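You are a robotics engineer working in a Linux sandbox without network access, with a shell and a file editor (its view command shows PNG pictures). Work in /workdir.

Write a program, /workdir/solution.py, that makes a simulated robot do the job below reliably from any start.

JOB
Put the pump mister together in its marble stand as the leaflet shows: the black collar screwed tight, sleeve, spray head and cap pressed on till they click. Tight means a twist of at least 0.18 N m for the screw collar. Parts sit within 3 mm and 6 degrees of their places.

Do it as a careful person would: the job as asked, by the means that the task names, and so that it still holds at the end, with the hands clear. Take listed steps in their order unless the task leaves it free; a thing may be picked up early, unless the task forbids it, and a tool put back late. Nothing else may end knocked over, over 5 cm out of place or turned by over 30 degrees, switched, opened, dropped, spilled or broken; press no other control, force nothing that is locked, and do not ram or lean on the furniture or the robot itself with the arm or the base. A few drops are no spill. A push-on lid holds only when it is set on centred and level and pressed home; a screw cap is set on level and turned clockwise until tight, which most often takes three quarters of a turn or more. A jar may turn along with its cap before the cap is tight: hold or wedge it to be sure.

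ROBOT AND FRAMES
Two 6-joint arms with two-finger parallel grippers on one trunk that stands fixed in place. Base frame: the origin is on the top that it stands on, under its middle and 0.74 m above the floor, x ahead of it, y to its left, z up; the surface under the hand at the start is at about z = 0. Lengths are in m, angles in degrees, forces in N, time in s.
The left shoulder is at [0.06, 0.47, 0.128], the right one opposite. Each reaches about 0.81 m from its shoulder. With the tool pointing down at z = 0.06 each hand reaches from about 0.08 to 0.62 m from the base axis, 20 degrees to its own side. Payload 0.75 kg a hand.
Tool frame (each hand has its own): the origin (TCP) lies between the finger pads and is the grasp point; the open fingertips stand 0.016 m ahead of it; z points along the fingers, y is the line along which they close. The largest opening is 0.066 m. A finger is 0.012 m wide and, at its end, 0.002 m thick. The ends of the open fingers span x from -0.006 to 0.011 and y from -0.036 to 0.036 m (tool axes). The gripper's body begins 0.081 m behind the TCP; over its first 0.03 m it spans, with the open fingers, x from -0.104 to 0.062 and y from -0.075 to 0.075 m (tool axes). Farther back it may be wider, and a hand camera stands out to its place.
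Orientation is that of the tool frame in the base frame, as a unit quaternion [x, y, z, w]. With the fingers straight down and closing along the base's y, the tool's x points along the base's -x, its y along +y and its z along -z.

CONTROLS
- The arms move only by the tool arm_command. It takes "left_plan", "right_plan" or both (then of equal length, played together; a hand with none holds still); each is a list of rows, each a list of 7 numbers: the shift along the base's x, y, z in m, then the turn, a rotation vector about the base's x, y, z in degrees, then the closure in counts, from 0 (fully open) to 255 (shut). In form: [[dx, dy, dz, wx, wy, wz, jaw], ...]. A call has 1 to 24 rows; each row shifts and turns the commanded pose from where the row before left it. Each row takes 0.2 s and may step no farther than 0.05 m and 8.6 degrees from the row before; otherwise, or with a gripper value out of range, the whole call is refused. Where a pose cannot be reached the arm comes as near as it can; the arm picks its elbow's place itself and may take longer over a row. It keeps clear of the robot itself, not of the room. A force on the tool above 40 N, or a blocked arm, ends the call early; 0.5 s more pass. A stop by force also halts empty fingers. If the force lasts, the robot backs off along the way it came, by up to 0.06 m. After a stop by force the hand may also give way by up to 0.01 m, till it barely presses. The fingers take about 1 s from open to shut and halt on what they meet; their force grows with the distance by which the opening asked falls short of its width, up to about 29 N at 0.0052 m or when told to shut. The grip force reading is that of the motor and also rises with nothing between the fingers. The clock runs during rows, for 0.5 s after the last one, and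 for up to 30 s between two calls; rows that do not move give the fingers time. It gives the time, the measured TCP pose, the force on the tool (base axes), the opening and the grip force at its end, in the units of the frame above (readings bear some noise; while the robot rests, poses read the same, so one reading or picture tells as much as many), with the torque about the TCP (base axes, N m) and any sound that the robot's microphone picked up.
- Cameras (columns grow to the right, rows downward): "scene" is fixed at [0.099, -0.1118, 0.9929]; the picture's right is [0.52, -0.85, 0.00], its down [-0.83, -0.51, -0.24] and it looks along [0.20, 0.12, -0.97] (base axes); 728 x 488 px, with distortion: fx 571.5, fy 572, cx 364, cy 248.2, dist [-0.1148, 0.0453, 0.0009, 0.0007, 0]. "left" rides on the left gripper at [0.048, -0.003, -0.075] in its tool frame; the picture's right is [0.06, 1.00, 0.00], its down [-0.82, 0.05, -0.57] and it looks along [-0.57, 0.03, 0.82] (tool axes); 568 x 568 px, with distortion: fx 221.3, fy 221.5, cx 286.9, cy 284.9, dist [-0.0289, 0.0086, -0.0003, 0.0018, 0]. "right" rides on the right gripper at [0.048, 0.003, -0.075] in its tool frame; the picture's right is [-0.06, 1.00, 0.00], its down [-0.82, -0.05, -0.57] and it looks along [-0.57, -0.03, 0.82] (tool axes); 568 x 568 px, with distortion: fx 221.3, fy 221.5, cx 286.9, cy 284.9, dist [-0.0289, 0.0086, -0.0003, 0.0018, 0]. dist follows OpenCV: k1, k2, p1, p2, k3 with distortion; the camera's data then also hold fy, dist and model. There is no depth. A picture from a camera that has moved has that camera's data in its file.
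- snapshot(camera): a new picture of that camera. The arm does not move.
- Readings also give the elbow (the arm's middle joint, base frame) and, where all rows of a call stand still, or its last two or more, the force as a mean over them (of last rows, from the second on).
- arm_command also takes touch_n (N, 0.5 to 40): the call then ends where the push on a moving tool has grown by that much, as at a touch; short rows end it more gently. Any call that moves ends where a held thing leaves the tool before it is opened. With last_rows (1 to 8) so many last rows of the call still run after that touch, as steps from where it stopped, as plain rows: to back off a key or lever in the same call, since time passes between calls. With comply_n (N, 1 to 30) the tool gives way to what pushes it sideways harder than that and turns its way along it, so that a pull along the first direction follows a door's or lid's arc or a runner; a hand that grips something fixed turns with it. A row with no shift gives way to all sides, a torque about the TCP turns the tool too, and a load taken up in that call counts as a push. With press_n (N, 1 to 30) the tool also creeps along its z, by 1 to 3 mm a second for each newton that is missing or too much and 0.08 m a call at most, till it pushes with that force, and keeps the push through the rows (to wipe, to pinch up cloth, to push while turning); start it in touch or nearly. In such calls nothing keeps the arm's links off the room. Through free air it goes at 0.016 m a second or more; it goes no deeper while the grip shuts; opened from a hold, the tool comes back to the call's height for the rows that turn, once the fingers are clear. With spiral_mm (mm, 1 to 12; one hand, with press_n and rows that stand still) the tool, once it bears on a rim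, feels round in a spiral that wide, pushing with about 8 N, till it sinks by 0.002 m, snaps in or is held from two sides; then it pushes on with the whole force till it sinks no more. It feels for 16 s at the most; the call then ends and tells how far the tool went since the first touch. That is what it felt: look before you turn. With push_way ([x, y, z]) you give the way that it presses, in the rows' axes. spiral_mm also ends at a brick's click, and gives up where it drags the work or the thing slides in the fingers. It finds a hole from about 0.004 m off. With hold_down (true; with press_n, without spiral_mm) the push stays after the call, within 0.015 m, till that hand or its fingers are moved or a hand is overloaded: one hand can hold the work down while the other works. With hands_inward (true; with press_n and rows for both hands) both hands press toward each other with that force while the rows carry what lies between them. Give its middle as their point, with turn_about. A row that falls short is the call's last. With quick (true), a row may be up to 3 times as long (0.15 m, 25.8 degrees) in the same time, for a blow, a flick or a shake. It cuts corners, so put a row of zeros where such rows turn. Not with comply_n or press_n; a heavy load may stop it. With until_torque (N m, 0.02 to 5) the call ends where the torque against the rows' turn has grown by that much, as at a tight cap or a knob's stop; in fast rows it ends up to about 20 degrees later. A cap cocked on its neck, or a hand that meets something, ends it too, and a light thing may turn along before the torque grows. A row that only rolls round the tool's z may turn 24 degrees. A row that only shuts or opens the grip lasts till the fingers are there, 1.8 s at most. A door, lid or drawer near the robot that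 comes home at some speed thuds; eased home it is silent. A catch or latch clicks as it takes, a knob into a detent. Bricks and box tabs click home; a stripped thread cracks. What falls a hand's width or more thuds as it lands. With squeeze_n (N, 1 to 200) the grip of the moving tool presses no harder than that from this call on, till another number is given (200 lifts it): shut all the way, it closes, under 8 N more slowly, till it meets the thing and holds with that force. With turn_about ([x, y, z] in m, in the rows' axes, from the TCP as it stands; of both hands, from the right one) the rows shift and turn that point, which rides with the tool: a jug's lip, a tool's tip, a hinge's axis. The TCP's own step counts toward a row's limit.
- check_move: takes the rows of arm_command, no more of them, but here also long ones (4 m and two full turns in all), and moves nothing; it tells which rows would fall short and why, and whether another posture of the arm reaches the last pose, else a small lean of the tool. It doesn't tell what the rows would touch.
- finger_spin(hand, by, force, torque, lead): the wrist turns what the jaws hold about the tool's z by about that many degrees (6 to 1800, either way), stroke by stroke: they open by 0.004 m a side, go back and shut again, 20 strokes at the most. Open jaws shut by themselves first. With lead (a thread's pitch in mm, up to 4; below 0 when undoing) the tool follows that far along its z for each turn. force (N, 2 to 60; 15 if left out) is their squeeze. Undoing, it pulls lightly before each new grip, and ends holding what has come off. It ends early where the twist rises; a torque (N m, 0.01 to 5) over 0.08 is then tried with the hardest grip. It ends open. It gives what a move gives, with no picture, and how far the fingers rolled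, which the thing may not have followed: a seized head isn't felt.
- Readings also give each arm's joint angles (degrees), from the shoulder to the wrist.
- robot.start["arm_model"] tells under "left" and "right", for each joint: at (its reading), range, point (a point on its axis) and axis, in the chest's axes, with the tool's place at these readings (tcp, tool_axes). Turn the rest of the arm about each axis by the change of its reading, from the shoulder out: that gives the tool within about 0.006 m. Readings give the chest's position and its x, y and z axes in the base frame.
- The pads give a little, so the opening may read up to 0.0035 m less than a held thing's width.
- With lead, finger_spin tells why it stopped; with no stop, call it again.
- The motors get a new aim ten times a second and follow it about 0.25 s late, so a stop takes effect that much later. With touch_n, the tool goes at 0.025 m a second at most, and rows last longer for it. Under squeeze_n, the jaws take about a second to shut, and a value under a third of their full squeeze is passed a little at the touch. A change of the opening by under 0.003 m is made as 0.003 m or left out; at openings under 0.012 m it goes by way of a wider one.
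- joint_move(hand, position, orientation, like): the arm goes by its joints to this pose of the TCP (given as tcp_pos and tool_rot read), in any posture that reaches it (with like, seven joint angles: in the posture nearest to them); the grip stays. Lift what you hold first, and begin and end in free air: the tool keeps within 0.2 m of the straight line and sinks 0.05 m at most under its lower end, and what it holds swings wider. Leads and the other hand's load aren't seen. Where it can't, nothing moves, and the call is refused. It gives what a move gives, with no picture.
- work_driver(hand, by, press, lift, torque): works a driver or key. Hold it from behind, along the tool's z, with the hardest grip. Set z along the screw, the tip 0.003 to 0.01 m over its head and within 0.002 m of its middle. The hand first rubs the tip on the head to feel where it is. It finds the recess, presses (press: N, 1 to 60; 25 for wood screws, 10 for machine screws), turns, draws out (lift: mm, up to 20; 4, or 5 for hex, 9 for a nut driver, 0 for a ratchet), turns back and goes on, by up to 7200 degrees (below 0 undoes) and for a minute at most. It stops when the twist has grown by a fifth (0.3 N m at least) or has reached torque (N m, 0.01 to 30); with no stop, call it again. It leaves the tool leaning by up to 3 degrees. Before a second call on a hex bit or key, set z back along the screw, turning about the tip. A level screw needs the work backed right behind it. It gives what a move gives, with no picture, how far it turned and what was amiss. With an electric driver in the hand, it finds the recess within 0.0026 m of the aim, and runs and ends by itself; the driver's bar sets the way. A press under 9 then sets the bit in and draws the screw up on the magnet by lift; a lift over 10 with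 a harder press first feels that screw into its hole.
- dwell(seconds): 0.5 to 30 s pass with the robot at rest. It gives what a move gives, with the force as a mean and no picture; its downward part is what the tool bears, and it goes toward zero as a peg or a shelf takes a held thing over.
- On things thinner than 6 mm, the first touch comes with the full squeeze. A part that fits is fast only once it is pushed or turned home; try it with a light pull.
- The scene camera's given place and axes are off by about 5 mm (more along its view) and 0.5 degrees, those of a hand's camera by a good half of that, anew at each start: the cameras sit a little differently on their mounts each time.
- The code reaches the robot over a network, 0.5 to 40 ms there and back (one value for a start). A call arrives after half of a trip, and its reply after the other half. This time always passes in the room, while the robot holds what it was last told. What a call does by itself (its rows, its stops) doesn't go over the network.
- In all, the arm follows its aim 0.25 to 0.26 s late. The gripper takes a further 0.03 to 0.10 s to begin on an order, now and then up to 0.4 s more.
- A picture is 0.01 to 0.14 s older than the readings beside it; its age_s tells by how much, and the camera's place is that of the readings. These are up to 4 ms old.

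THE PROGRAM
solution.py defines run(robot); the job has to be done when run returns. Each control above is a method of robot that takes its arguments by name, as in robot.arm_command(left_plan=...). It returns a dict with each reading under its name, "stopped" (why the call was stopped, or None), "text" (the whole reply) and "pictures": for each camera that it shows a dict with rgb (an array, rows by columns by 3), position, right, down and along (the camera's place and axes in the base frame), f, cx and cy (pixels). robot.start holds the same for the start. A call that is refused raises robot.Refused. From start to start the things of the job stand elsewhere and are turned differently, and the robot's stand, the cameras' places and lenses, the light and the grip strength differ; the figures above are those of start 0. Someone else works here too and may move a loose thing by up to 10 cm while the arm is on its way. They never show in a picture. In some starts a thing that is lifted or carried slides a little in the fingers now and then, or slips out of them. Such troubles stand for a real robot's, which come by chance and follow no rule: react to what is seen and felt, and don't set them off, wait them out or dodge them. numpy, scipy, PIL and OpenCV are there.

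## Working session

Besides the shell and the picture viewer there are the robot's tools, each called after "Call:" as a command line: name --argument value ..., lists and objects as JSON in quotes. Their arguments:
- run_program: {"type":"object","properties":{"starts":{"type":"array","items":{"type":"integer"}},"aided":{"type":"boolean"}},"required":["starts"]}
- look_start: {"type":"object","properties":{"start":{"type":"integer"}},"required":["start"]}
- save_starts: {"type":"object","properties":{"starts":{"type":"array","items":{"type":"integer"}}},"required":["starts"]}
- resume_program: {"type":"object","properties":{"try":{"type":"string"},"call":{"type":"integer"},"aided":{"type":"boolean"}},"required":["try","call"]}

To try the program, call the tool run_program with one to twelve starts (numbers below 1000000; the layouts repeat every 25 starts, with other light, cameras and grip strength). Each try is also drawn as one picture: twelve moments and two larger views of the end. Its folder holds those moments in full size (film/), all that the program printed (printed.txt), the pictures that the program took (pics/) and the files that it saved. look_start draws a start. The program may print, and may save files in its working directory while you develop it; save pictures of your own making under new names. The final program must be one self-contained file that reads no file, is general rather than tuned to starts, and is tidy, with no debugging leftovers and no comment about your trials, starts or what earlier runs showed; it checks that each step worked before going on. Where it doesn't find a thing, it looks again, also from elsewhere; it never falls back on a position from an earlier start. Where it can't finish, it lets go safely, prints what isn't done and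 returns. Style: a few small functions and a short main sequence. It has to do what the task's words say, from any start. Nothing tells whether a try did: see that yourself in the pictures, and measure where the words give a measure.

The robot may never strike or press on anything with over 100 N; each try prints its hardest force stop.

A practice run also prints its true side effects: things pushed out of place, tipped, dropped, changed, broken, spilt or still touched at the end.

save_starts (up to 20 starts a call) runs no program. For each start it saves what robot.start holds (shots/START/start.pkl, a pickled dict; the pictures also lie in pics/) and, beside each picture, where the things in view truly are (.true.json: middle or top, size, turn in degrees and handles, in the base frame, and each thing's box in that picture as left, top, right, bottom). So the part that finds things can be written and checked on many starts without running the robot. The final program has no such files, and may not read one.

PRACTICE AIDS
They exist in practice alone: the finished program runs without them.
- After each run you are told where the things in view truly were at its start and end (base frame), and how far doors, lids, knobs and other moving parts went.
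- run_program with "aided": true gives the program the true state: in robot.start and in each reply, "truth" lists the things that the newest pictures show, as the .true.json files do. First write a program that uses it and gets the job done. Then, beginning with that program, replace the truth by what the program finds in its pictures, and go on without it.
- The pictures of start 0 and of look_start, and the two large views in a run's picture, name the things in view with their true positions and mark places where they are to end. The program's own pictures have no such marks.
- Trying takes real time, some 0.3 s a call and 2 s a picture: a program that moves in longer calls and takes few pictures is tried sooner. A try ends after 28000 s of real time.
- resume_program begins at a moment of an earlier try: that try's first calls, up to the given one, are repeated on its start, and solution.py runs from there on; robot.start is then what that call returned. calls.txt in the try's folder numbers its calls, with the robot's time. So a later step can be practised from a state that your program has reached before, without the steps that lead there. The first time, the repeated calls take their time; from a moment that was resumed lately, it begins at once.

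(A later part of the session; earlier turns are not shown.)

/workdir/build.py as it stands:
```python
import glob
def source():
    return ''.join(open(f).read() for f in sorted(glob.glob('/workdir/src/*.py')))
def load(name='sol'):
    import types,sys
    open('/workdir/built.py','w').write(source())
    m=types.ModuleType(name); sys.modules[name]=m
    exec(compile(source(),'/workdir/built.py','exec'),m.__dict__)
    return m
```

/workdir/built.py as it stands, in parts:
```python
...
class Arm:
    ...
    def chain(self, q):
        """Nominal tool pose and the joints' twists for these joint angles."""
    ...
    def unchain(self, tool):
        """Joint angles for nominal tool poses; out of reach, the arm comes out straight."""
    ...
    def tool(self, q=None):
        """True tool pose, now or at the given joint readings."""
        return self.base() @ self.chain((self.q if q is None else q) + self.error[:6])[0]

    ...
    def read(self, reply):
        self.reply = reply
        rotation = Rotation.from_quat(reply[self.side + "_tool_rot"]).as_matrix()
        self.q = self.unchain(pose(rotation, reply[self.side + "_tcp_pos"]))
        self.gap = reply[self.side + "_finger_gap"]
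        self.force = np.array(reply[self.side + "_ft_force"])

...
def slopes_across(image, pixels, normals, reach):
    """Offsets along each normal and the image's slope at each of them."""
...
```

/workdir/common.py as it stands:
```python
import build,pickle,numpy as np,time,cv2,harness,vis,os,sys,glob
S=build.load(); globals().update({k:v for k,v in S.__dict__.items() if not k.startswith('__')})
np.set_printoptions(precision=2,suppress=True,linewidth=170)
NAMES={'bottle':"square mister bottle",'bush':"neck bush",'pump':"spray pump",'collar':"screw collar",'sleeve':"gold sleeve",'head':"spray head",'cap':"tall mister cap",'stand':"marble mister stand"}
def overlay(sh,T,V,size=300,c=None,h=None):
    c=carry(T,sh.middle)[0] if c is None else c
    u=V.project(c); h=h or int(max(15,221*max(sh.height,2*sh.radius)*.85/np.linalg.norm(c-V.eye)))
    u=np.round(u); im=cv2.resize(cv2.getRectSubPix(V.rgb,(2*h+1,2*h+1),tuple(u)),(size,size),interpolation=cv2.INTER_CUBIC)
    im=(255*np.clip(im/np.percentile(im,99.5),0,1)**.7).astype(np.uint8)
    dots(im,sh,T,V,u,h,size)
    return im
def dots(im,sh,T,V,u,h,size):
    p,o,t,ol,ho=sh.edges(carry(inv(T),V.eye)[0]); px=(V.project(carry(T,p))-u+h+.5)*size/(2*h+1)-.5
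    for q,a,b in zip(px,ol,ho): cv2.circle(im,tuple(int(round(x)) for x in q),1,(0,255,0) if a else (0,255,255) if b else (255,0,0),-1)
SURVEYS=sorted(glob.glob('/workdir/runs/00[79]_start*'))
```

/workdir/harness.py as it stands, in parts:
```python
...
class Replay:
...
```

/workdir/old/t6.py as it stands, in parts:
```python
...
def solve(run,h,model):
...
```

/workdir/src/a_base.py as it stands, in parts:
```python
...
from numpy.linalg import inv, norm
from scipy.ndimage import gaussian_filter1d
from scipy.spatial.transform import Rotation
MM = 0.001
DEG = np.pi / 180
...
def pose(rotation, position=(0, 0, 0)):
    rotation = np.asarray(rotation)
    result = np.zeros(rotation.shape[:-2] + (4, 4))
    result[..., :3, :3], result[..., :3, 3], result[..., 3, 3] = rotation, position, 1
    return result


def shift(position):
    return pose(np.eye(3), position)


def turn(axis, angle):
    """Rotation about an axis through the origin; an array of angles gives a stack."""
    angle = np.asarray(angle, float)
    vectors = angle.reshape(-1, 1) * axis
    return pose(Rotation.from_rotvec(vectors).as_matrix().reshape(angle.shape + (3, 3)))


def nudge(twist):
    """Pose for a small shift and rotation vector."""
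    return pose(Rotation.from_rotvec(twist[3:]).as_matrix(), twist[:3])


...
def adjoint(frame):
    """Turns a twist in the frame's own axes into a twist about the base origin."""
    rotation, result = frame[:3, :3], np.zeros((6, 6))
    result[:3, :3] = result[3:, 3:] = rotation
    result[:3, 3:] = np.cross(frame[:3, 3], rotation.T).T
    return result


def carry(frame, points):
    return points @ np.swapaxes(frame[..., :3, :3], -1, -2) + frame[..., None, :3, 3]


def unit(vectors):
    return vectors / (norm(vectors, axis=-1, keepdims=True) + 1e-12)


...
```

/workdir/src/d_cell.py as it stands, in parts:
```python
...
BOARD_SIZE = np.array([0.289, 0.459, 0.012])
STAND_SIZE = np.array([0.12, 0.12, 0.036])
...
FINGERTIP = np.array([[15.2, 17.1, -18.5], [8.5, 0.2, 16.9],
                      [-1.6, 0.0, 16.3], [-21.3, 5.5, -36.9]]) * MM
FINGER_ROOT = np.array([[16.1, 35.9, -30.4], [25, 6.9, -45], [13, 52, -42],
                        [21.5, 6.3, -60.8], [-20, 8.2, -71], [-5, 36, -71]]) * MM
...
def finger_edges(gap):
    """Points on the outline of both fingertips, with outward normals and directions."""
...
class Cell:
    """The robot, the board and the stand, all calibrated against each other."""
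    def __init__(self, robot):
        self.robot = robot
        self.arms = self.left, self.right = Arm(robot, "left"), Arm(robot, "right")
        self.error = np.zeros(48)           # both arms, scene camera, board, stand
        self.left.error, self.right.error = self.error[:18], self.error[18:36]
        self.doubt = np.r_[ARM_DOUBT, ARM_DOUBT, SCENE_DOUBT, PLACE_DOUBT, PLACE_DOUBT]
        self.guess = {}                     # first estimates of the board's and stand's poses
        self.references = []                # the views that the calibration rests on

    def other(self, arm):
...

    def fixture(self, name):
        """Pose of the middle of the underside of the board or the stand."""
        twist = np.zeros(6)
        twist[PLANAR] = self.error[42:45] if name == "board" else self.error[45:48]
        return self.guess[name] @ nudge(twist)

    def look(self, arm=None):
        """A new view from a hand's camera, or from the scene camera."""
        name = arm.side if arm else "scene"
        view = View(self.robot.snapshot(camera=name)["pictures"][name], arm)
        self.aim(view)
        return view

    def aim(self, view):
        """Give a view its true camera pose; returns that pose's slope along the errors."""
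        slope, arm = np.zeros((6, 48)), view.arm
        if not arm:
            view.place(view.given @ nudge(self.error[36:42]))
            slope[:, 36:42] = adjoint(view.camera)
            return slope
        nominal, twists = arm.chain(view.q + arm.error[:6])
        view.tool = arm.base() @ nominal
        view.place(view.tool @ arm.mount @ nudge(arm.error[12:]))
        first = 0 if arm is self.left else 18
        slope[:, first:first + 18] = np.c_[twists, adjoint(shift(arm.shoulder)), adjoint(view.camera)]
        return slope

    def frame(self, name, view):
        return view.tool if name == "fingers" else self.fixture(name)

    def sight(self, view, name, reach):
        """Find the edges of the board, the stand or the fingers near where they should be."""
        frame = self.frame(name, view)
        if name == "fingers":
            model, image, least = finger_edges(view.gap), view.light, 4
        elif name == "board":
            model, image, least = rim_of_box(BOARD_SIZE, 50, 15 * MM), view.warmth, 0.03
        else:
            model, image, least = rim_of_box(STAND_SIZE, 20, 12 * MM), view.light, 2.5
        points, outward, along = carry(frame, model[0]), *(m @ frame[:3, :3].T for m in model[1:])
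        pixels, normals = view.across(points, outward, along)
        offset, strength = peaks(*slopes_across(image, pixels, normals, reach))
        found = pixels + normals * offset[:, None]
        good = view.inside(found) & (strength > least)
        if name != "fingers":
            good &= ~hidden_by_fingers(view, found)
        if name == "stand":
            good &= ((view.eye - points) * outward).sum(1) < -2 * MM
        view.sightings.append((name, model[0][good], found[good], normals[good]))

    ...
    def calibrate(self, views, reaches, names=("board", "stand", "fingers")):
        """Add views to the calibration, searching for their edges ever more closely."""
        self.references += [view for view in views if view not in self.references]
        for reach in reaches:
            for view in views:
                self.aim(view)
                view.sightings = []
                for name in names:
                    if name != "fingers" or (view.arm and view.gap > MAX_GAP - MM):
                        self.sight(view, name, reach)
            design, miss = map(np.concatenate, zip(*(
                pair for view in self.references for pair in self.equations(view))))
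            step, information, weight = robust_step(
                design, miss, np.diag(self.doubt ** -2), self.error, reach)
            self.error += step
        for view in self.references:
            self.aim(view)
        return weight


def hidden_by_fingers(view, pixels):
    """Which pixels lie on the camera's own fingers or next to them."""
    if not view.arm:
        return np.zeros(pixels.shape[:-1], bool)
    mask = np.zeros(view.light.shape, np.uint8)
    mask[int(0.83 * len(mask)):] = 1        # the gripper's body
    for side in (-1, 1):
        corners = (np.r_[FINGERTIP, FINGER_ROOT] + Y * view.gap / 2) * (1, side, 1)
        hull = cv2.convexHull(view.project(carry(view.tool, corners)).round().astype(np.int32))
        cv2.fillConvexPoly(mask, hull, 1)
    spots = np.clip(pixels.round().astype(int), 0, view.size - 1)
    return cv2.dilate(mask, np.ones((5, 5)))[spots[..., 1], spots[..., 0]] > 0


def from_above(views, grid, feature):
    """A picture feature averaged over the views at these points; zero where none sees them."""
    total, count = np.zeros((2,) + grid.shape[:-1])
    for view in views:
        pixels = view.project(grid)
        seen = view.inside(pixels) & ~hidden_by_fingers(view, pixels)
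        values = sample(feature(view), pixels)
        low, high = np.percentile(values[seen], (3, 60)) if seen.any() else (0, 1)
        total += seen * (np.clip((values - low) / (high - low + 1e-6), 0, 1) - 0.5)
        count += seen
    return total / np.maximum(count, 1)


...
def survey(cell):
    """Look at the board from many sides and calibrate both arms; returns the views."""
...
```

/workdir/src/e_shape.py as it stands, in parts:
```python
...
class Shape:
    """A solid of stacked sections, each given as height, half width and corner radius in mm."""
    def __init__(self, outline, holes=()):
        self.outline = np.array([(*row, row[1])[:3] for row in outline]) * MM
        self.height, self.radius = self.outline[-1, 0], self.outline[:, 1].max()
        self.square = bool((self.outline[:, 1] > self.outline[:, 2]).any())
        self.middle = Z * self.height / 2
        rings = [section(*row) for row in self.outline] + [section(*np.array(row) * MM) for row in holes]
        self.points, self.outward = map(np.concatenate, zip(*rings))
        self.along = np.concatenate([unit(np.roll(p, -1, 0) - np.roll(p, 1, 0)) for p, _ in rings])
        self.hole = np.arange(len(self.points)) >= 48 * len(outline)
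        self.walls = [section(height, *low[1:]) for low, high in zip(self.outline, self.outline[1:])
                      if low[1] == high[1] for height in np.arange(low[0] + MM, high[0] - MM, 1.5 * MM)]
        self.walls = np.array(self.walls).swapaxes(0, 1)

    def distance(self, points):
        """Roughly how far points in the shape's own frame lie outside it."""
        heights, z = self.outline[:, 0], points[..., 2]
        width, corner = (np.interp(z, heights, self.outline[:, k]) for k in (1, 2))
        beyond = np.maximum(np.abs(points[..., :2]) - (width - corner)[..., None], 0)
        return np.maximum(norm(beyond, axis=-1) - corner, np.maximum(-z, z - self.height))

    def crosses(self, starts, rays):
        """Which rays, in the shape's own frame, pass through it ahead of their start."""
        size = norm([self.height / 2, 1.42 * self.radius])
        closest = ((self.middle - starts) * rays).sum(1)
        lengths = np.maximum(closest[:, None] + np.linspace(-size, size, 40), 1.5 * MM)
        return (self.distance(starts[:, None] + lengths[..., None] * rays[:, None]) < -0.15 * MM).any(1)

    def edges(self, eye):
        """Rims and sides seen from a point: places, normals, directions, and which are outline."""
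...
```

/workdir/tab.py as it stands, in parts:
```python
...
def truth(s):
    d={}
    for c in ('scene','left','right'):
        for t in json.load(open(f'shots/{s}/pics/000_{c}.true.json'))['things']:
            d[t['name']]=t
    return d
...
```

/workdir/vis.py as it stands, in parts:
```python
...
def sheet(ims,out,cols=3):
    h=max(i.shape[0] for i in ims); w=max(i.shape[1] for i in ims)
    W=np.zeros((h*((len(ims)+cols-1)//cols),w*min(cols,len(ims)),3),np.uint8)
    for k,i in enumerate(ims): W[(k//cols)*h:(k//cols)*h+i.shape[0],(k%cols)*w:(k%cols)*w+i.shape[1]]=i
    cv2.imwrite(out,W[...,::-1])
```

View /workdir/v/a.png

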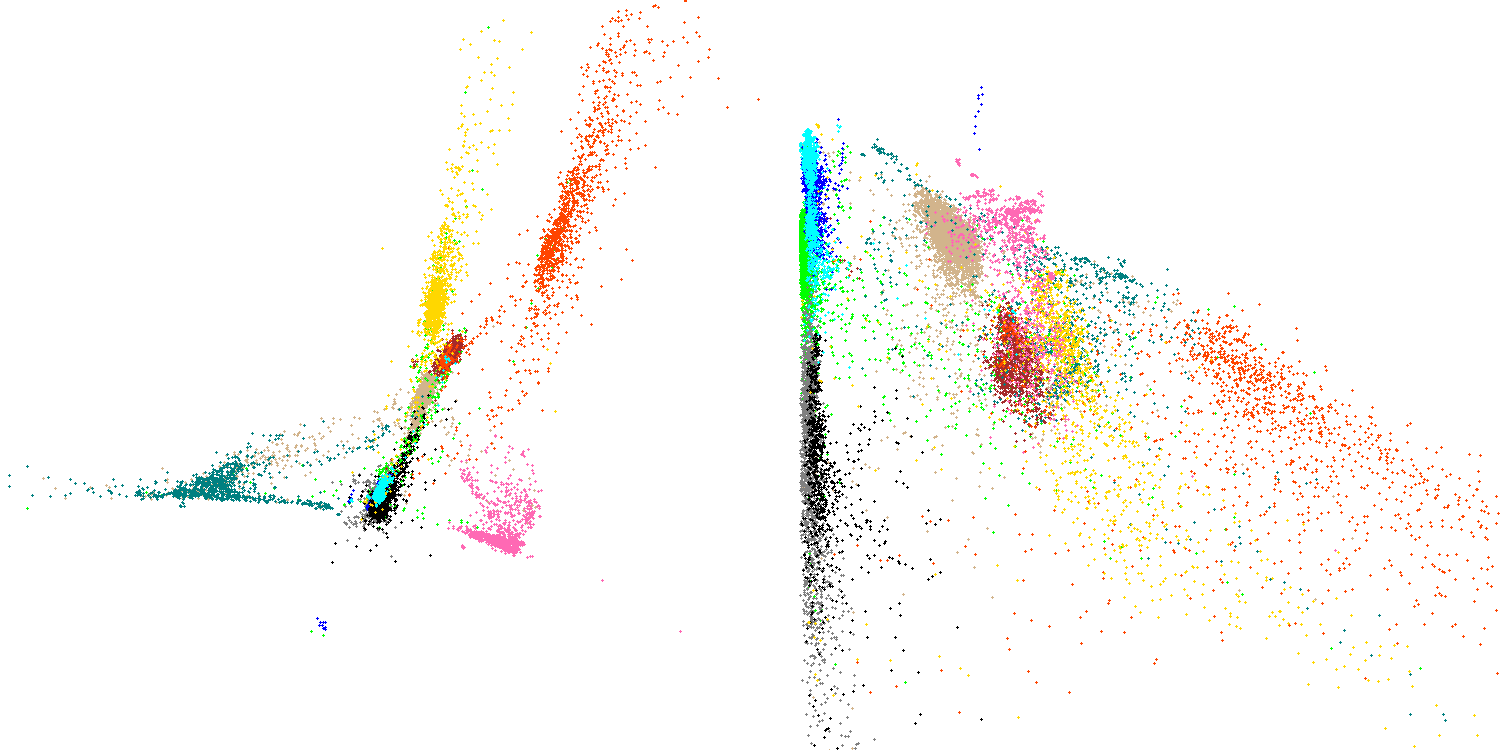

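```bash
cd /workdir; cat > src/c_view.py <<'E'


# ---------------------------------------------------------------- pictures

def camera_pose(picture):
    axes = np.c_[picture["right"], picture["down"], picture["along"]]
    return pose(Rotation.from_matrix(axes).as_matrix(), picture["position"])


class View:
    """One picture, the pose of the camera that took it and where both hands were."""

    def __init__(self, picture, arm=None, arms=()):
        self.arm, self.given = arm, camera_pose(picture)
        self.focal = np.array([picture["f"], picture.get("fy", picture["f"])])
        self.centre = np.array([picture["cx"], picture["cy"]])
        self.lens = np.array(picture.get("dist", np.zeros(5)), float)
        self.rgb = cv2.GaussianBlur(picture["rgb"].astype(np.float32), (0, 0), 0.7)
        self.light = self.rgb.mean(2)
        self.warmth = (self.rgb[..., 0] - self.rgb[..., 2]) / (self.light + 25)
        self.size = np.array(self.light.shape[::-1])
        self.grey = np.full(3, np.median(self.light))   # the board's colour in this picture
        self.hidden = np.zeros(self.light.shape, np.uint8)
        self.hands = {each: (each.q, each.gap) for each in arms}
        self.sightings = []
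        self.place(self.given)
        if arm:
            self.hands[arm] = arm.unchain(self.given @ inv(arm.mount)), arm.gap

    def place(self, camera):
        self.camera, self.eye = camera, camera[:3, 3]

    def project(self, points):
        """Pixels of base-frame points; points far outside the view land at (-1000, -1000)."""
        local = (points - self.eye) @ self.camera[:3, :3]
        ahead = local[..., 2] > 0.35 * norm(local, axis=-1)
        x, y = np.moveaxis(local[..., :2] / np.where(ahead, local[..., 2], 1)[..., None], -1, 0)
        k1, k2, p1, p2, k3 = self.lens
        r2 = x * x + y * y
        radial = 1 + r2 * (k1 + r2 * (k2 + r2 * k3))
        flat = np.stack([x * radial + 2 * p1 * x * y + p2 * (r2 + 2 * x * x),
                         y * radial + 2 * p2 * x * y + p1 * (r2 + 2 * y * y)], -1)
        return np.where(ahead[..., None], flat * self.focal + self.centre, -1000.0)

    def inside(self, pixels, margin=4):
        return ((pixels >= margin) & (pixels < self.size - margin - 1)).all(-1)

    def sees(self, pixels):
        """Which pixels lie in the picture and not on a gripper."""
        spots = np.clip(pixels.round().astype(int), 0, self.size - 1)
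        return self.inside(pixels) & (self.hidden[spots[..., 1], spots[..., 0]] == 0)

    def tint(self, rgb):
        """Redness, yellowness and brightness of colours, each zero for the board's grey."""
        red, green, blue = np.moveaxis(np.log(rgb / self.grey + 0.03), -1, 0)
        return red - green, green - blue, (red + green + blue) / 3

    def across(self, points, outward, along):
        """Pixels of edge points, and unit steps across the edge toward its outer side."""
        pixels = self.project(points)
        tangent = unit(self.project(points + 1e-5 * along) - pixels)
        normal = np.c_[tangent[:, 1], -tangent[:, 0]]
        side = ((self.project(points + 1e-5 * outward) - pixels) * normal).sum(1)
        return pixels, normal * np.where(side < 0, -1, 1)[:, None]

    def leverage(self, points, normals):
        """How far edge points move across their edge for a twist about the base origin."""
        pixels = self.project(points)
        slope = np.stack([((self.project(points + 1e-5 * axis) - pixels) * normals).sum(1)
                          for axis in (X, Y, Z)], 1) / 1e-5
        return np.c_[slope, np.cross(points, slope)]


def sample(image, pixels):
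    grid = pixels.astype(np.float32)
    return cv2.remap(image, grid[..., 0], grid[..., 1], cv2.INTER_LINEAR,
                     borderMode=cv2.BORDER_REPLICATE)


def profiles(image, pixels, normals, reach):
    """Offsets along each normal, the image's slope there, and its values before and behind."""
    offsets = np.arange(-reach - 3, reach + 3.01, 0.5)
    line = pixels[:, None] + normals[:, None] * offsets[:, None]
    aside = normals[:, None, ::-1] * (1.0, -1.0)
    values = sum(sample(image, line + k * aside) for k in (-1, 0, 1)) / 3
    slope = 2 * gaussian_filter1d(values, 1.3, axis=1, order=1)
    return offsets[5:-5], slope[:, 5:-5], values[:, 1:-9], values[:, 9:-1]


def peaks(offsets, strength, favour=1.0):
    """Place and worth of each row's best peak; near and favoured ones are preferred."""
    middle, worth = strength[:, 1:-1], (strength * favour)[:, 1:-1]
    worth = worth * ((middle >= strength[:, :-2]) & (middle >= strength[:, 2:]))
    near = np.exp(-0.6 * (offsets[1:-1] / offsets[-1]) ** 2)
    rows, best = np.arange(len(strength)), np.argmax(worth * near, 1)
    low, top, high = (strength[rows, best + k] for k in range(3))
    fine = np.clip(0.5 * (low - high) / np.minimum(low - 2 * top + high, -1e-9), -1, 1)
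    return offsets[best + 1] + 0.5 * fine, worth[rows, best]


def robust_step(design, miss, prior, offset, reach, trust=1.0):
    """Least-squares step that ignores stray edges, and the weight that each edge got."""
    step = np.zeros(design.shape[1])
    for scale in np.geomspace(max(reach / 2, 0.8), max(reach / 8, 0.8), 6):
        weight = 1 / (1 + ((miss - design @ step) / scale) ** 2) ** 2
        weighted = design.T * weight * trust / (1.5 * scale) ** 2
        step = np.linalg.solve(weighted @ design + prior, weighted @ miss - prior @ offset)
    return step, weight
E
python3 - <<'E'
s=open('src/d_cell.py').read()
s=s.replace('["pictures"][name], arm)\n        self.aim(view)\n','["pictures"][name], arm, self.arms)\n        self.aim(view)\n        self.cover(view)\n        if self.guess:\n            self.balance(view)\n')
s=s.replace("arm.chain(view.q + arm.error[:6])","arm.chain(view.hands[arm][0] + arm.error[:6])")
s=s.replace("finger_edges(view.gap)","finger_edges(view.hands[view.arm][1])")
s=s.replace("peaks(*slopes_across(image, pixels, normals, reach))","peaks(*profiles(image, pixels, normals, reach)[:2])")
s=s.replace("""        good = view.inside(found) & (strength > least)
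        if name != "fingers":
            good &= ~hidden_by_fingers(view, found)
""","""        good = (view.inside if name == "fingers" else view.sees)(found) & (strength > least)
""")
s=s.replace("""                self.aim(view)
                view.sightings = []""","""                self.aim(view)
                self.cover(view)
                view.sightings = []""")
s=s.replace("""(view.arm and view.gap > MAX_GAP - MM)""","view.arm")
s=s.replace("""        self.references += [view for view in views if view not in self.references]
""","").replace("self.references for pair","views for pair").replace("""            step, information, weight = robust_step(
                design, miss, np.diag(self.doubt ** -2), self.error, reach)
            self.error += step
        for view in self.references:
            self.aim(view)
        return weight
""","""            self.error += robust_step(design, miss, np.diag(self.doubt ** -2), self.error, reach)[0]
        for view in views:
            self.aim(view)
            self.balance(view)
""").replace("Add views to the calibration, searching for their edges ever more closely.","Fit all errors to the views, searching for their edges ever more closely.")
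s=s.replace("        self.references = []                # the views that the calibration rests on\n","        self.parts = []\n")
a=s.index("def hidden_by_fingers"); b=s.index("def from_above")
s=s[:a]+s[b:]
s=s.replace("view.inside(pixels) & ~hidden_by_fingers(view, pixels)","view.sees(pixels)")
s=s.replace('''    def frame(self, name, view):''','''    def cover(self, view):
        """Mark the pixels of a view that show a finger or the camera's own gripper."""
        mask = np.zeros_like(view.hidden)
        mask[int(0.83 * len(mask)):] = bool(view.arm)
        for arm, (q, gap) in view.hands.items():
            for side in (-1, 1):
                corners = (np.r_[FINGERTIP, FINGER_ROOT] + Y * gap / 2) * (1, side, 1)
                pixels = view.project(carry(arm.tool(q), corners)).round().astype(np.int32)
                pixels = pixels[pixels[:, 0] != -1000]
                if len(pixels):
                    cv2.fillConvexPoly(mask, cv2.convexHull(pixels), 1)
        view.hidden = cv2.dilate(mask, np.ones((5, 5)))

    def balance(self, view):
        """Take a view's white balance and exposure from the bare board."""
        spots = (np.mgrid[-9:10, -9:10, 20:21].T.reshape(-1, 3) / 20) * BOARD_SIZE
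        pixels = view.project(carry(self.fixture("board"), spots[norm(spots, axis=1) > 0.1]))
        seen = view.sees(pixels)
        if seen.sum() > 12:
            view.grey = np.median(sample(view.rgb, pixels[None])[0, seen], 0)

    def frame(self, name, view):''')
open('src/d_cell.py','w').write(s)
s=open('src/e_shape.py').read()
s=s[:s.index('\n\nSHAPES')]
open('src/e_shape.py','w').write(s)
E
cat > src/f_parts.py <<'E'


# ---------------------------------------------------------------- the parts

def ramp(value, low, high):
    return np.clip((value - low) / (high - low), 0, 1)


def teal(red, yellow, light):
    return ramp(0.55 * yellow - red, 0.05, 0.2)


def orange(red, yellow, light):
    return ramp(red, 0.3, 0.45) * ramp(yellow, 0.2, 0.35)


def gold(red, yellow, light):
    return ramp(yellow - 1.5 * red, 0.03, 0.12) * ramp(yellow, 0.25, 0.35)


def pink(red, yellow, light):
    return ramp(red - yellow, 0.12, 0.28) * ramp(yellow, 0.3, 0.2)


def black(red, yellow, light):
    return ramp(light, -0.35, -0.65) * ramp(np.hypot(red, yellow), 0.35, 0.2)


def white(red, yellow, light):
    return ramp(light, 0.1, 0.26) * ramp(np.hypot(red, yellow), 0.2, 0.1)


@dataclass(eq=False)
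class Part:
    name: str
    shape: Shape
    colour: object = None
    grip: float = 0             # height on the part at which the pads hold it, mm
    bite: float = 0             # how far the fingertips reach past that point, mm
    seat: float = 0             # height of its foot over the stand's foot when in place, mm
    entry: float = 0            # how far it slides into or over the work, mm
    pose: np.ndarray = None     # of the middle of its foot; None while it is not known

    @property
    def centre(self):
        return carry(self.pose, self.shape.middle)[0]

    @property
    def width(self):
        return 2 * np.interp(self.grip * MM, *self.shape.outline.T[:2])


def make_parts():
    """The mister's parts in the leaflet's order."""
    return [
        Part("bottle", Shape([(0, 22, 4), (70.5, 22, 4), (75, 10.5), (87, 10.5)], [(87, 8.3)]),
             teal, grip=54, bite=12, seat=13, entry=23),
        Part("neck bush", Shape([(0, 7.7), (8, 7.7), (8, 11.5), (16, 11.5)], [(15.6, 5)]),
             orange, grip=13, bite=3.5, seat=92, entry=8),
        Part("pump", Shape([(0, 2), (60, 2), (60, 4.5), (81, 4.5), (81, 10), (88.5, 10),
                            (88.5, 2.8), (104, 2.8)]),
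             white, grip=85.5, bite=3, seat=27, entry=81),
        Part("collar", Shape([(0, 14.5), (30, 14.5)], [(0, 12), (30, 4.3)]),
             black, grip=19, bite=9, seat=88, entry=43),
        Part("sleeve", Shape([(0, 20), (5, 20), (5, 16.4), (36, 16.4)], [(0, 15), (36, 8.75)]),
             gold, grip=24, bite=10, seat=86, entry=45),
        Part("spray head", Shape([(0, 7.4), (16, 7.4)], [(0, 3.3)]),
             pink, grip=11, bite=3.5, seat=122, entry=9),
        Part("cap", Shape([(0, 20), (56, 20), (57, 19)], [(0, 17)]),
             white, grip=40, bite=12, seat=91, entry=47),
    ]


STAND = Shape([(0, 60, 8), (36, 60, 8)], [(35.5, 23, 1)])
HOLDER = Shape([(-6, 15, 2), (80, 15, 2)])      # measured from the foot of the pump in it


# ---------------------------------------------------------------- measuring by edges

def match_edges(cell, part, view, reach):
    """Slopes along a twist, misses in pixels, weights and success of a part's visible edges."""
    local, outward, along, outline, hole = part.shape.edges(carry(inv(part.pose), view.eye)[0])
    points, rotation = carry(part.pose, local), part.pose[:3, :3]
    pixels, normals = view.across(points, outward @ rotation.T, along @ rotation.T)
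    seen = view.sees(pixels) & ~blocked(cell, points, view.eye, part) & (outline | (reach < 5))
    if not seen.any():
        return np.zeros((0, 6)), *np.zeros((3, 0))
    offsets, slope, inner, outer = profiles(view.rgb, pixels[seen], normals[seen], reach)
    own, beyond = part.colour(*view.tint(inner)), part.colour(*view.tint(outer))
    favour = np.where(outline[seen, None], own * (1 - 0.7 * beyond), np.maximum(own, beyond))
    favour = np.where(hole[seen, None], beyond * (slope.sum(-1) > 0), favour)
    miss, worth = peaks(offsets, norm(slope, axis=-1) / view.grey.mean(), favour + 0.12)
    weight = np.minimum(0.12 / norm(points[seen] - view.eye, axis=1) * part.shape.radius / 0.015, 1)
    return view.leverage(points[seen], normals[seen]), miss, weight, ramp(worth, 0.004, 0.02)


def blocked(cell, points, eye, part=None):
    """Which points lie behind some other thing as seen from the eye."""
    result = np.zeros(len(points), bool)
    for other in cell.obstacles(part):
        frame = inv(other.pose)
        starts = carry(frame, points)
        result |= other.shape.crosses(starts, unit(carry(frame, eye) - starts))
    return result


def fit(cell, parts, views, reaches, play=8 * MM, lean=10 * DEG):
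    """Move parts as one till their edges match the views.

    Returns the share of the edges that were found, and the evidence for this pose.
    """
    pivot, firsts = shift(parts[-1].centre), [part.pose for part in parts]
    prior, twist = np.diag(np.repeat([play, lean], 3) ** -2), np.zeros(6)
    for reach in reaches:
        design, miss, weight, clear = map(np.concatenate, zip(*(
            match_edges(cell, part, view, reach) for part in parts for view in views)))
        design = design @ adjoint(shift(parts[-1].centre))
        step, _ = robust_step(design, miss, prior, twist, reach, weight * clear)
        twist += step
        for part, first in zip(parts, firsts):
            part.pose = pivot @ nudge(twist) @ inv(pivot) @ first
    found = weight @ (clear * ramp(np.abs(miss - design @ step), 1.3, 0.7))
    return found / (weight.sum() + 3), found - 0.5 * weight.sum()


# ---------------------------------------------------------------- finding

def blobs(cell, part, views, count=3):
    """Places at which the views agree on a patch of the part's colour and size."""
    grid = np.mgrid[0.02:0.6:0.005, -0.5:0.42:0.005, 0.008:0.125:0.011].transpose(3, 1, 2, 0)
    total, seeing = np.zeros((2,) + grid.shape[:-1])
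    for view in views:
        pixels = view.project(grid)
        own = part.colour(*view.tint(view.rgb)).astype(np.float32)
        seen = view.sees(pixels)
        total += seen * sample(own, pixels.reshape(-1, *pixels.shape[2:])).reshape(seen.shape)
        seeing += seen
    vote, size = total / (seeing + 0.5), part.shape.radius / 0.005
    score = (gaussian_filter(vote, (0, size / 2, size / 2))
             - gaussian_filter(vote, (0, 2 * size, 2 * size)))
    score[clearance(cell, grid, part) < 3 * MM] = 0
    for _ in range(count):
        best = np.unravel_index(score.argmax(), score.shape)
        if score[best] < 0.1:
            break
        yield grid[best]
        score[norm((grid - grid[best])[..., :2], axis=-1) < 0.04] = 0


def rest_poses(cell, part, spot):
    """The ways in which a part may stand or lie at a spot."""
    shape, floor = part.shape, floor_under(cell, spot)
    standing = shift([*spot[:2], floor + shape.height / 2])
    lying = shift([*spot[:2], floor + shape.radius])
    if part.name == "pump":
        poses = [shift(spot - Z * 88 * MM)]
    else:
        poses = [standing @ turn(Z, yaw) @ turn(X, flip) @ shift(-shape.middle)
                 for yaw in np.arange(4 if shape.square else 1) * np.pi / 8 for flip in (0, np.pi)]
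    middle = Z * 80 * MM if part.name == "pump" else shape.middle
    return poses + [lying @ turn(Z, yaw) @ turn(Y, np.pi / 2) @ shift(-middle)
                    for yaw in np.arange(12) * np.pi / 6]


def floor_under(cell, spot):
    """Height of the table, the board or the stand under a point."""
    floor = 0
    for name, size in (("board", BOARD_SIZE), ("stand", STAND_SIZE)):
        if (np.abs(carry(inv(cell.fixture(name)), spot)[0, :2]) < size[:2] / 2).all():
            floor += size[2]
    return floor


def nearest_views(cell, part, views, spot, count):
    """The views that show a spot best."""
    probes = spot + part.shape.radius * np.r_[np.eye(3), -np.eye(3)[:2], [0 * Z]]
    def worth(view):
        clear = view.sees(view.project(probes)) & ~blocked(cell, probes, view.eye, part)
        return clear.mean() ** 2 / norm(view.eye - spot)
    return sorted(views, key=worth)[-count:]


def choose_pose(cell, part, views, poses):
    """Fit each of these poses and keep the one with most evidence; returns its quality."""
    trials = []
    for part.pose in poses:
        trials.append((*fit(cell, [part], views, (8, 5, 3)), part.pose))
    trials.sort(key=lambda trial: -trial[1])
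    refined = []
    for _, _, part.pose in trials[:3]:
        refined.append((*fit(cell, [part], views, (5, 3, 2, 2)), part.pose))
    share, evidence, part.pose = max(refined, key=lambda trial: trial[1])
    return share, evidence, part.pose


def search(cell, part, views):
    """Look for a part in these views; its pose stays None if it isn't there."""
    best = 0.5, 0, None
    for spot in blobs(cell, part, views):
        near = nearest_views(cell, part, views, spot, 4)
        best = max(best, choose_pose(cell, part, near, rest_poses(cell, part, spot)),
                   key=lambda trial: trial[0])
        if best[0] > 0.7:
            break
    part.pose = best[2]
    return best
E
cat > src/g_plan.py <<'E'


# ---------------------------------------------------------------- keeping clear

def clearance(cell, points, skip=None):
    """Roughly how far points are from the table, the leaflet, the trunk and all things."""
    x, y, z = np.moveaxis(carry(inv(cell.fixture("board")), points), -1, 0)
    board = np.maximum.reduce([np.abs(x) - BOARD_SIZE[0] / 2, np.abs(y) - BOARD_SIZE[1] / 2,
                               z - BOARD_SIZE[2]])
    leaflet = 0.8 * (BOARD_SIZE[0] / 2 + 0.015 - x) + 0.57 * z
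    trunk = norm(points[..., :2], axis=-1) - 0.058
    return np.minimum.reduce([z, board, leaflet, trunk] + [
        thing.shape.distance(carry(inv(thing.pose), points)) for thing in cell.obstacles(skip)])
E
python3 - <<'E'
s=open('/workdir/src/d_cell.py').read()
s=s.replace('''    def fixture(self''','''    def obstacles(self, skip=None):
        return [thing for thing in self.things if thing is not skip and thing.pose is not None]

    def fixture(self''').replace("        self.parts = []\n","        self.things = []                    # the stand, the pump's holder and the parts\n")
open('/workdir/src/d_cell.py','w').write(s)
s=open('/workdir/src/a_base.py').read()
s=s.replace("import gaussian_filter1d","import gaussian_filter, gaussian_filter1d").replace(", field","")
open('/workdir/src/a_base.py','w').write(s)
E
cat > t4.py <<'E'
from common import *
KEY=dict(zip([p.name for p in make_parts()],NAMES.values()))
ims=[]
for run in (SURVEYS if len(sys.argv)<2 else [r for r in SURVEYS if r.split('start')[1] in sys.argv[1:]]):
    r=harness.Replay(run); c=Cell(r); views=survey(c)[:16]; B=c.fixture('board'); parts=make_parts()
    c.things=[Part('stand',STAND,black,pose=c.fixture('stand'))]+parts
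    for p in parts:
        t0=time.time(); b=search(c,p,views); t=r.truth[KEY[p.name]]
        if p.pose is None: print(run[-8:],p.name,'NOT FOUND'); continue
        if p.name=='pump': c.things.append(Part('holder',HOLDER,pose=shift(p.pose[:3,3])))
        e=(carry(inv(B),p.centre)[0]+[.35,-.06,0]-t['centre'])*1000; tilt=np.arccos(p.pose[2,2])/DEG
        print(run[-8:],f'{p.name:11s} {b[0]:.2f} {b[1]:5.0f}',e,round(tilt),t['tilt'],round(time.time()-t0,1),'BAD' if norm(e)>3 or abs(tilt-t['tilt'])>6 else '')
E
python3 t4.py 3 11 14
```

```text
_start11 bottle      0.63   117 [0.07 0.28 0.02] 0 0 3.7 
_start11 neck bush   0.87    65 [ 0.39 -0.08  0.21] 2 0 1.1 
_start11 pump NOT FOUND
_start11 collar      0.84    73 [ 0.29 -0.88  0.08] 90 90 1.2 
_start11 sleeve      0.75   127 [ 0.21  0.46 -0.86] 0 0 1.4 
_start11 spray head  0.91    49 [-0.03  0.21  0.06] 179 180 1.2 
_start11 cap         0.77   123 [-0.09 -0.27 -0.25] 0 0 1.6 
7_start3 bottle NOT FOUND
7_start3 neck bush NOT FOUND
7_start3 pump NOT FOUND
7_start3 collar      0.83    73 [ 0.3  -0.74  0.67] 92 90 1.0 
7_start3 sleeve      0.81   152 [-0.04 -0.16 -0.04] 1 0 1.2 
7_start3 spray head  0.82    25 [-0.29 -0.09  0.31] 2 0 1.0 
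7_start3 cap         0.72    85 [-0.08 -0.02  0.3 ] 1 0 1.4 
_start14 bottle      0.67   124 [-0.43 -0.38  0.5 ] 17 17 3.7 
_start14 neck bush   0.89    69 [0.27 0.01 0.14] 1 0 1.1 
_start14 pump NOT FOUND
_start14 collar      0.90   113 [-0.32 -0.21 -0.2 ] 0 0 1.3 
_start14 sleeve      0.88   183 [-0.39 -0.01  0.13] 1 0 1.5 
_start14 spray head  0.79    26 [ 0.06 -0.24  0.38] 3 0 1.2 
_start14 cap         0.59    43 [-0.6  -0.5   0.43] 1 0 3.8 
```

```bash
cd /workdir; ls src; python3 - <<'E'
s=open('src/e_shape.py').read()
s=s.replace('''        self.height, self.radius = self.outline[-1, 0], self.outline[:, 1].max()
''','''        self.height, self.radius = np.ptp(self.outline[:, 0]), self.outline[:, 1].max()
''').replace("self.middle = Z * self.height / 2","self.middle = Z * self.outline[[0, -1], 0].mean()")
s=s.replace("np.maximum(-z, z - self.height))","np.maximum(heights[0] - z, z - heights[-1]))")
open('src/e_shape.py','w').write(s)
s=open('src/f_parts.py').read()
s=s.replace('''HOLDER = Shape([(-6, 15, 2), (80, 15, 2)])      # measured from the foot of the pump in it
''','''# The holder and what it leaves to be seen of the pump, both measured from the pump's foot.
HOLDER = Shape([(-6, 15, 2), (80, 15, 2)])
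PUMP_TOP = Shape([(81, 10), (88.5, 10), (88.5, 2.8), (104, 2.8)])
''')
s=s.replace('''    if part.name == "pump":
        poses = [shift(spot - Z * 88 * MM)]
    else:
        poses = [standing @ turn(Z, yaw) @ turn(X, flip) @ shift(-shape.middle)
                 for yaw in np.arange(4 if shape.square else 1) * np.pi / 8 for flip in (0, np.pi)]
''','''    if shape is PUMP_TOP:
        return [shift(spot - Z * height * MM) for height in (84, 90)]
    poses = [standing @ turn(Z, yaw) @ turn(X, flip) @ shift(-shape.middle)
             for yaw in np.arange(4 if shape.square else 1) * np.pi / 8 for flip in (0, np.pi)]
''')
open('src/f_parts.py','w').write(s)
s=open('t4.py').read()
s=s.replace('''    for p in parts:
        t0=time.time(); b=search(c,p,views);''','''    top=Part('pump',PUMP_TOP,white); b0=search(c,top,views)
    if top.pose is not None: c.things.append(Part('holder',HOLDER,pose=shift(top.pose[:3,3]))); parts[2].pose=top.pose
    for p in parts:
        t0=time.time(); b=search(c,p,views) if p.name!='pump' else b0;''').replace("        if p.name=='pump': c.things.append(Part('holder',HOLDER,pose=shift(p.pose[:3,3])))\n","")
open('t4.py','w').write(s)
E
python3 t4.py 3 7 23 29
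```

```text
a_base.py
b_arm.py
c_view.py
d_cell.py
e_shape.py
f_parts.py
g_plan.py
7_start3 bottle NOT FOUND
7_start3 neck bush NOT FOUND
7_start3 pump NOT FOUND
7_start3 collar      0.83    73 [ 0.3  -0.74  0.67] 92 90 1.0 
7_start3 sleeve      0.81   152 [-0.04 -0.16 -0.04] 1 0 1.2 
7_start3 spray head  0.82    25 [-0.29 -0.09  0.31] 2 0 1.0 
7_start3 cap         0.72    85 [-0.08 -0.02  0.3 ] 1 0 1.4 
_start23 bottle      0.74   123 [0.01 0.02 1.15] 89 90 1.4 
_start23 neck bush   0.89    71 [ 0.15 -0.12  0.67] 5 0 1.1 
_start23 pump NOT FOUND
_start23 collar      0.74    57 [ 0.01 -0.01  0.08] 92 90 1.2 
_start23 sleeve      0.73    98 [ 0.4  -0.04  0.2 ] 0 0 1.4 
_start23 spray head  0.83    23 [ 0.44 -0.35 -0.13] 2 0 1.2 
_start23 cap         0.53    15 [-0.16  0.28  1.49] 1 0 3.7 
_start29 bottle      0.79   162 [0.12 0.53 0.95] 89 90 1.4 
_start29 neck bush   0.79    57 [-0.33  0.19 -0.06] 1 0 1.0 
_start29 pump NOT FOUND
_start29 collar      0.91   119 [ 0.02  0.32 -0.53] 1 0 1.1 
_start29 sleeve      0.81   182 [ 0.07  0.23 -0.3 ] 1 0 1.4 
_start29 spray head  0.69    15 [-0.06 -0.01 -0.17] 3 0 2.3 
_start29 cap         0.74   104 [ 0.21 -0.24 -0.36] 0 0 1.6 
9_start7 bottle      0.75   115 [-0.54  0.45  0.04] 90 90 1.4 
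9_start7 neck bush   0.88    69 [-0.19  0.22  0.36] 3 0 1.1 
9_start7 pump NOT FOUND
9_start7 collar      0.81    68 [ 0.18 -0.98 -0.05] 92 90 1.2 
9_start7 sleeve      0.75   124 [ 0.3   0.62 -0.53] 0 0 1.4 
9_start7 spray head  0.80    22 [ 0.59 -0.57 -0.32] 3 0 1.1 
9_start7 cap         0.72    96 [ 0.43 -0.13 -0.86] 1 0 1.5 
```

```bash
cd /workdir; cat > t5.py <<'E'
from common import *
r=harness.Replay('runs/007_start3'); c=Cell(r); views=survey(c)[:16]; parts=make_parts()
c.things=[Part('stand',STAND,black,pose=c.fixture('stand'))]
ims=[]
for p in (Part('pump',PUMP_TOP,white),parts[0],parts[1]):
    rows=[]
    for spot in blobs(c,p,views):
        near=nearest_views(c,p,views,spot,4); b=choose_pose(c,p,near,rest_poses(c,p,spot))
        print(p.name,spot*1000,round(b[0],2),round(b[1]),p.centre*1000,p.pose[:3,2])
        rows.append((norm(spot-np.array(r.truth[NAMES[p.name.split()[-1]]]['centre'])),[overlay(p.shape,p.pose,v,260) for v in near]))
    if rows: ims+=min(rows,key=lambda x:x[0])[1]
vis.sheet(ims,'v/a.png',4)
E
python3 t5.py
```

```text
pump [ 435. -180.   74.] 0.17 -79 [ 433.61 -181.46   80.26] [-0.04 -0.07  1.  ]
pump [ 525. -115.   30.] 0.28 -38 [ 523.54 -113.95   33.31] [ 0.12 -0.    0.99]
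pump [540. 135.  52.] 0.38 -21 [540.18 138.15  57.64] [-0.15 -0.06  0.99]
bottle [170.  75.  41.] 0.43 -36 [168.89  72.85  22.72] [ 0.91  0.41 -0.02]
bottle [130.  60.  30.] 0.41 -33 [130.42  55.32  22.76] [-0.91 -0.41 -0.02]
bottle [ 545. -140.   63.] 0.39 -50 [ 546.34 -143.63   10.05] [-0.03 -1.    0.04]
neck bush [465.  45.  30.] 0.44 -9 [465.77  47.34  20.06] [-0.01 -0.    1.  ]
```

View /workdir/v/a.png

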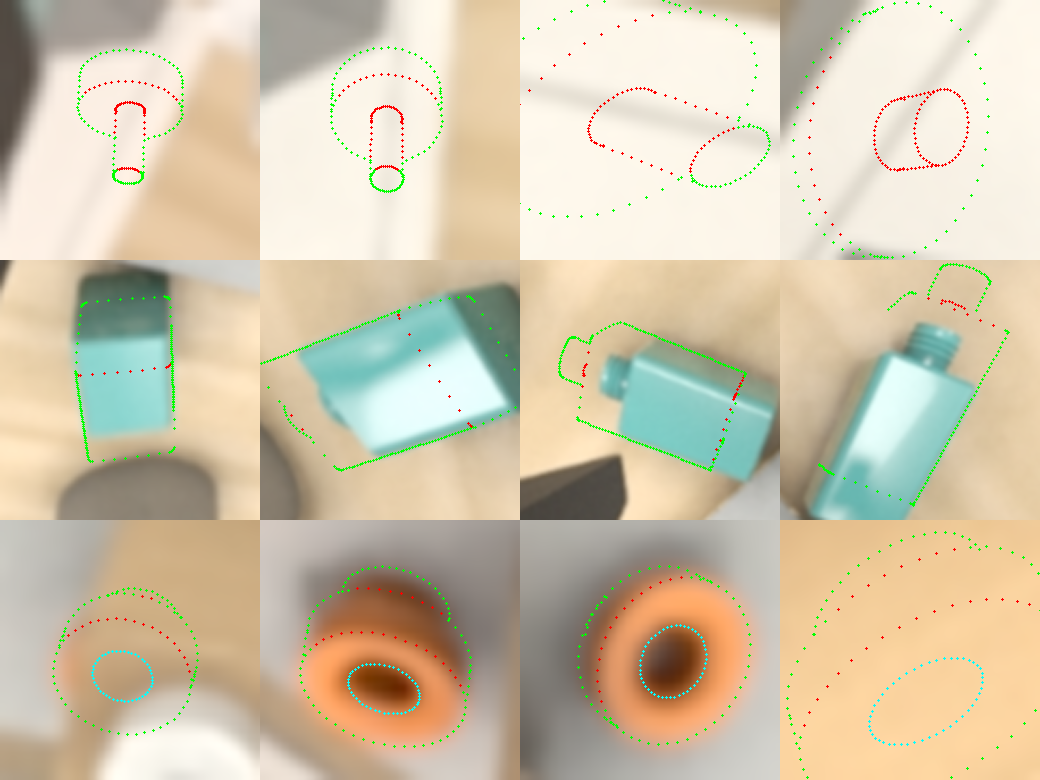

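```bash
cd /workdir; python3 - <<'E'
s=open('src/f_parts.py').read()
a=s.index('    vote, size = total'); b=s.index('def rest_poses')
s=s[:a]+'''    vote, size = total / (seeing + 0.5), part.shape.radius / 0.005
    score = (gaussian_filter(vote, (0, size / 3, size / 3))
             - gaussian_filter(vote, (0, 1.5 * size, 1.5 * size)))
    behind = carry(inv(cell.fixture("board")), grid)[..., 0] > BOARD_SIZE[0] / 2 + 5 * MM
    barred = behind | (clearance(cell, grid, part) < 3 * MM)
    vote[barred] = score[barred] = 0
    span = 0.6 * max(part.shape.height, 2 * part.shape.radius)
    for _ in range(count):
        best = np.unravel_index(score.argmax(), score.shape)
        if score[best] < 0.1:
            break
        spot, mass = grid[best], np.maximum(vote - 0.7 * vote[best], 0)
        for _ in range(3):
            near = norm(grid - spot, axis=-1) < span
            spot = np.average(grid[near], 0, mass[near] + 1e-9)
        yield spot
        score[norm((grid - grid[best])[..., :2], axis=-1) < span + 0.02] = 0


'''+s[b:]
s=s.replace("def blobs(cell, part, views, count=3)","def blobs(cell, part, views, count=4)")
s=s.replace("trials.append((*fit(cell, [part], views, (8, 5, 3)), part.pose))","trials.append((*fit(cell, [part], views, (10, 6, 3)), part.pose))")
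open('src/f_parts.py','w').write(s)
E
python3 t4.py | awk '{print}' > /tmp/o.txt; grep -E "BAD|NOT" /tmp/o.txt; grep -E "pump|bottle|cap" /tmp/o.txt | sort -k2,2 -s
```

```text
7_start0 bottle      0.70    86 [ -0.4    0.62 -16.45] 179 0 6.2 BAD
_start14 bottle      0.78   113 [  2.52  -4.17 -15.88] 163 17 1.7 BAD
_start16 bottle      0.82   111 [  0.54  -0.43 -16.41] 179 0 1.8 BAD
_start16 neck bush   0.81    62 [ 0.89 -0.45 -0.11] 9 0 1.3 BAD
7_start0 bottle      0.70    86 [ -0.4    0.62 -16.45] 179 0 6.2 BAD
_start11 bottle      0.63   117 [0.05 0.29 0.03] 0 0 5.6 
7_start3 bottle      0.78   117 [-0.59 -0.31  0.71] 90 90 1.7 
_start14 bottle      0.78   113 [  2.52  -4.17 -15.88] 163 17 1.7 BAD
_start16 bottle      0.82   111 [  0.54  -0.43 -16.41] 179 0 1.8 BAD
_start23 bottle      0.74   123 [0.01 0.02 1.15] 89 90 1.7 
_start29 bottle      0.79   162 [0.12 0.53 0.95] 89 90 1.7 
_start33 bottle      0.79   149 [0.13 0.53 0.85] 89 90 1.9 
9_start7 bottle      0.70    89 [-0.48  0.54  0.19] 90 90 1.8 
9_start9 bottle      0.61    88 [-0.36  0.32  0.59] 1 0 5.7 
7_start0 cap         0.74   110 [-0.6  -0.36  0.08] 0 0 2.1 
_start11 cap         0.76   122 [-0.08 -0.27 -0.25] 0 0 1.8 
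7_start3 cap         0.72    96 [ 0.24 -0.1  -0.15] 0 0 1.7 
_start14 cap         0.57    31 [-0.63 -0.54  0.61] 1 0 5.5 
_start16 cap         0.68    76 [-0.36 -0.17  0.28] 1 0 5.3 
_start23 cap         0.69    64 [-0.03  0.07  0.4 ] 1 0 5.5 
_start29 cap         0.74   105 [ 0.21 -0.24 -0.36] 0 0 1.8 
_start33 cap         0.74   100 [-0.57 -0.3  -0.1 ] 1 0 1.9 
9_start7 cap         0.71    93 [ 0.37 -0.05 -0.81] 1 0 1.8 
9_start9 cap         0.82   153 [-0.13 -0.15 -0.53] 1 0 1.7 
7_start0 pump        0.67    48 [-1.18 -0.66  1.06] 1 0 0.0 
_start11 pump        0.71    58 [0.54 1.36 0.81] 2 0 0.0 
7_start3 pump        0.69    51 [ 0.66 -0.06  0.69] 0 0 0.0 
_start14 pump        0.73    62 [ 0.34  0.3  -0.16] 1 0 0.0 
_start16 pump        0.72    59 [ 0.53 -0.09  0.07] 1 0 0.0 
_start23 pump        0.66    42 [1.67 1.34 0.45] 4 0 0.0 
_start29 pump        0.70    56 [0.82 1.19 0.6 ] 2 0 0.0 
_start33 pump        0.72    60 [-0.21 -1.57  0.64] 2 0 0.0 
9_start7 pump        0.65    41 [ 0.6  -0.25  0.8 ] 2 0 0.0 
9_start9 pump        0.73    64 [-0.99 -1.67  0.9 ] 1 0 0.0 
```

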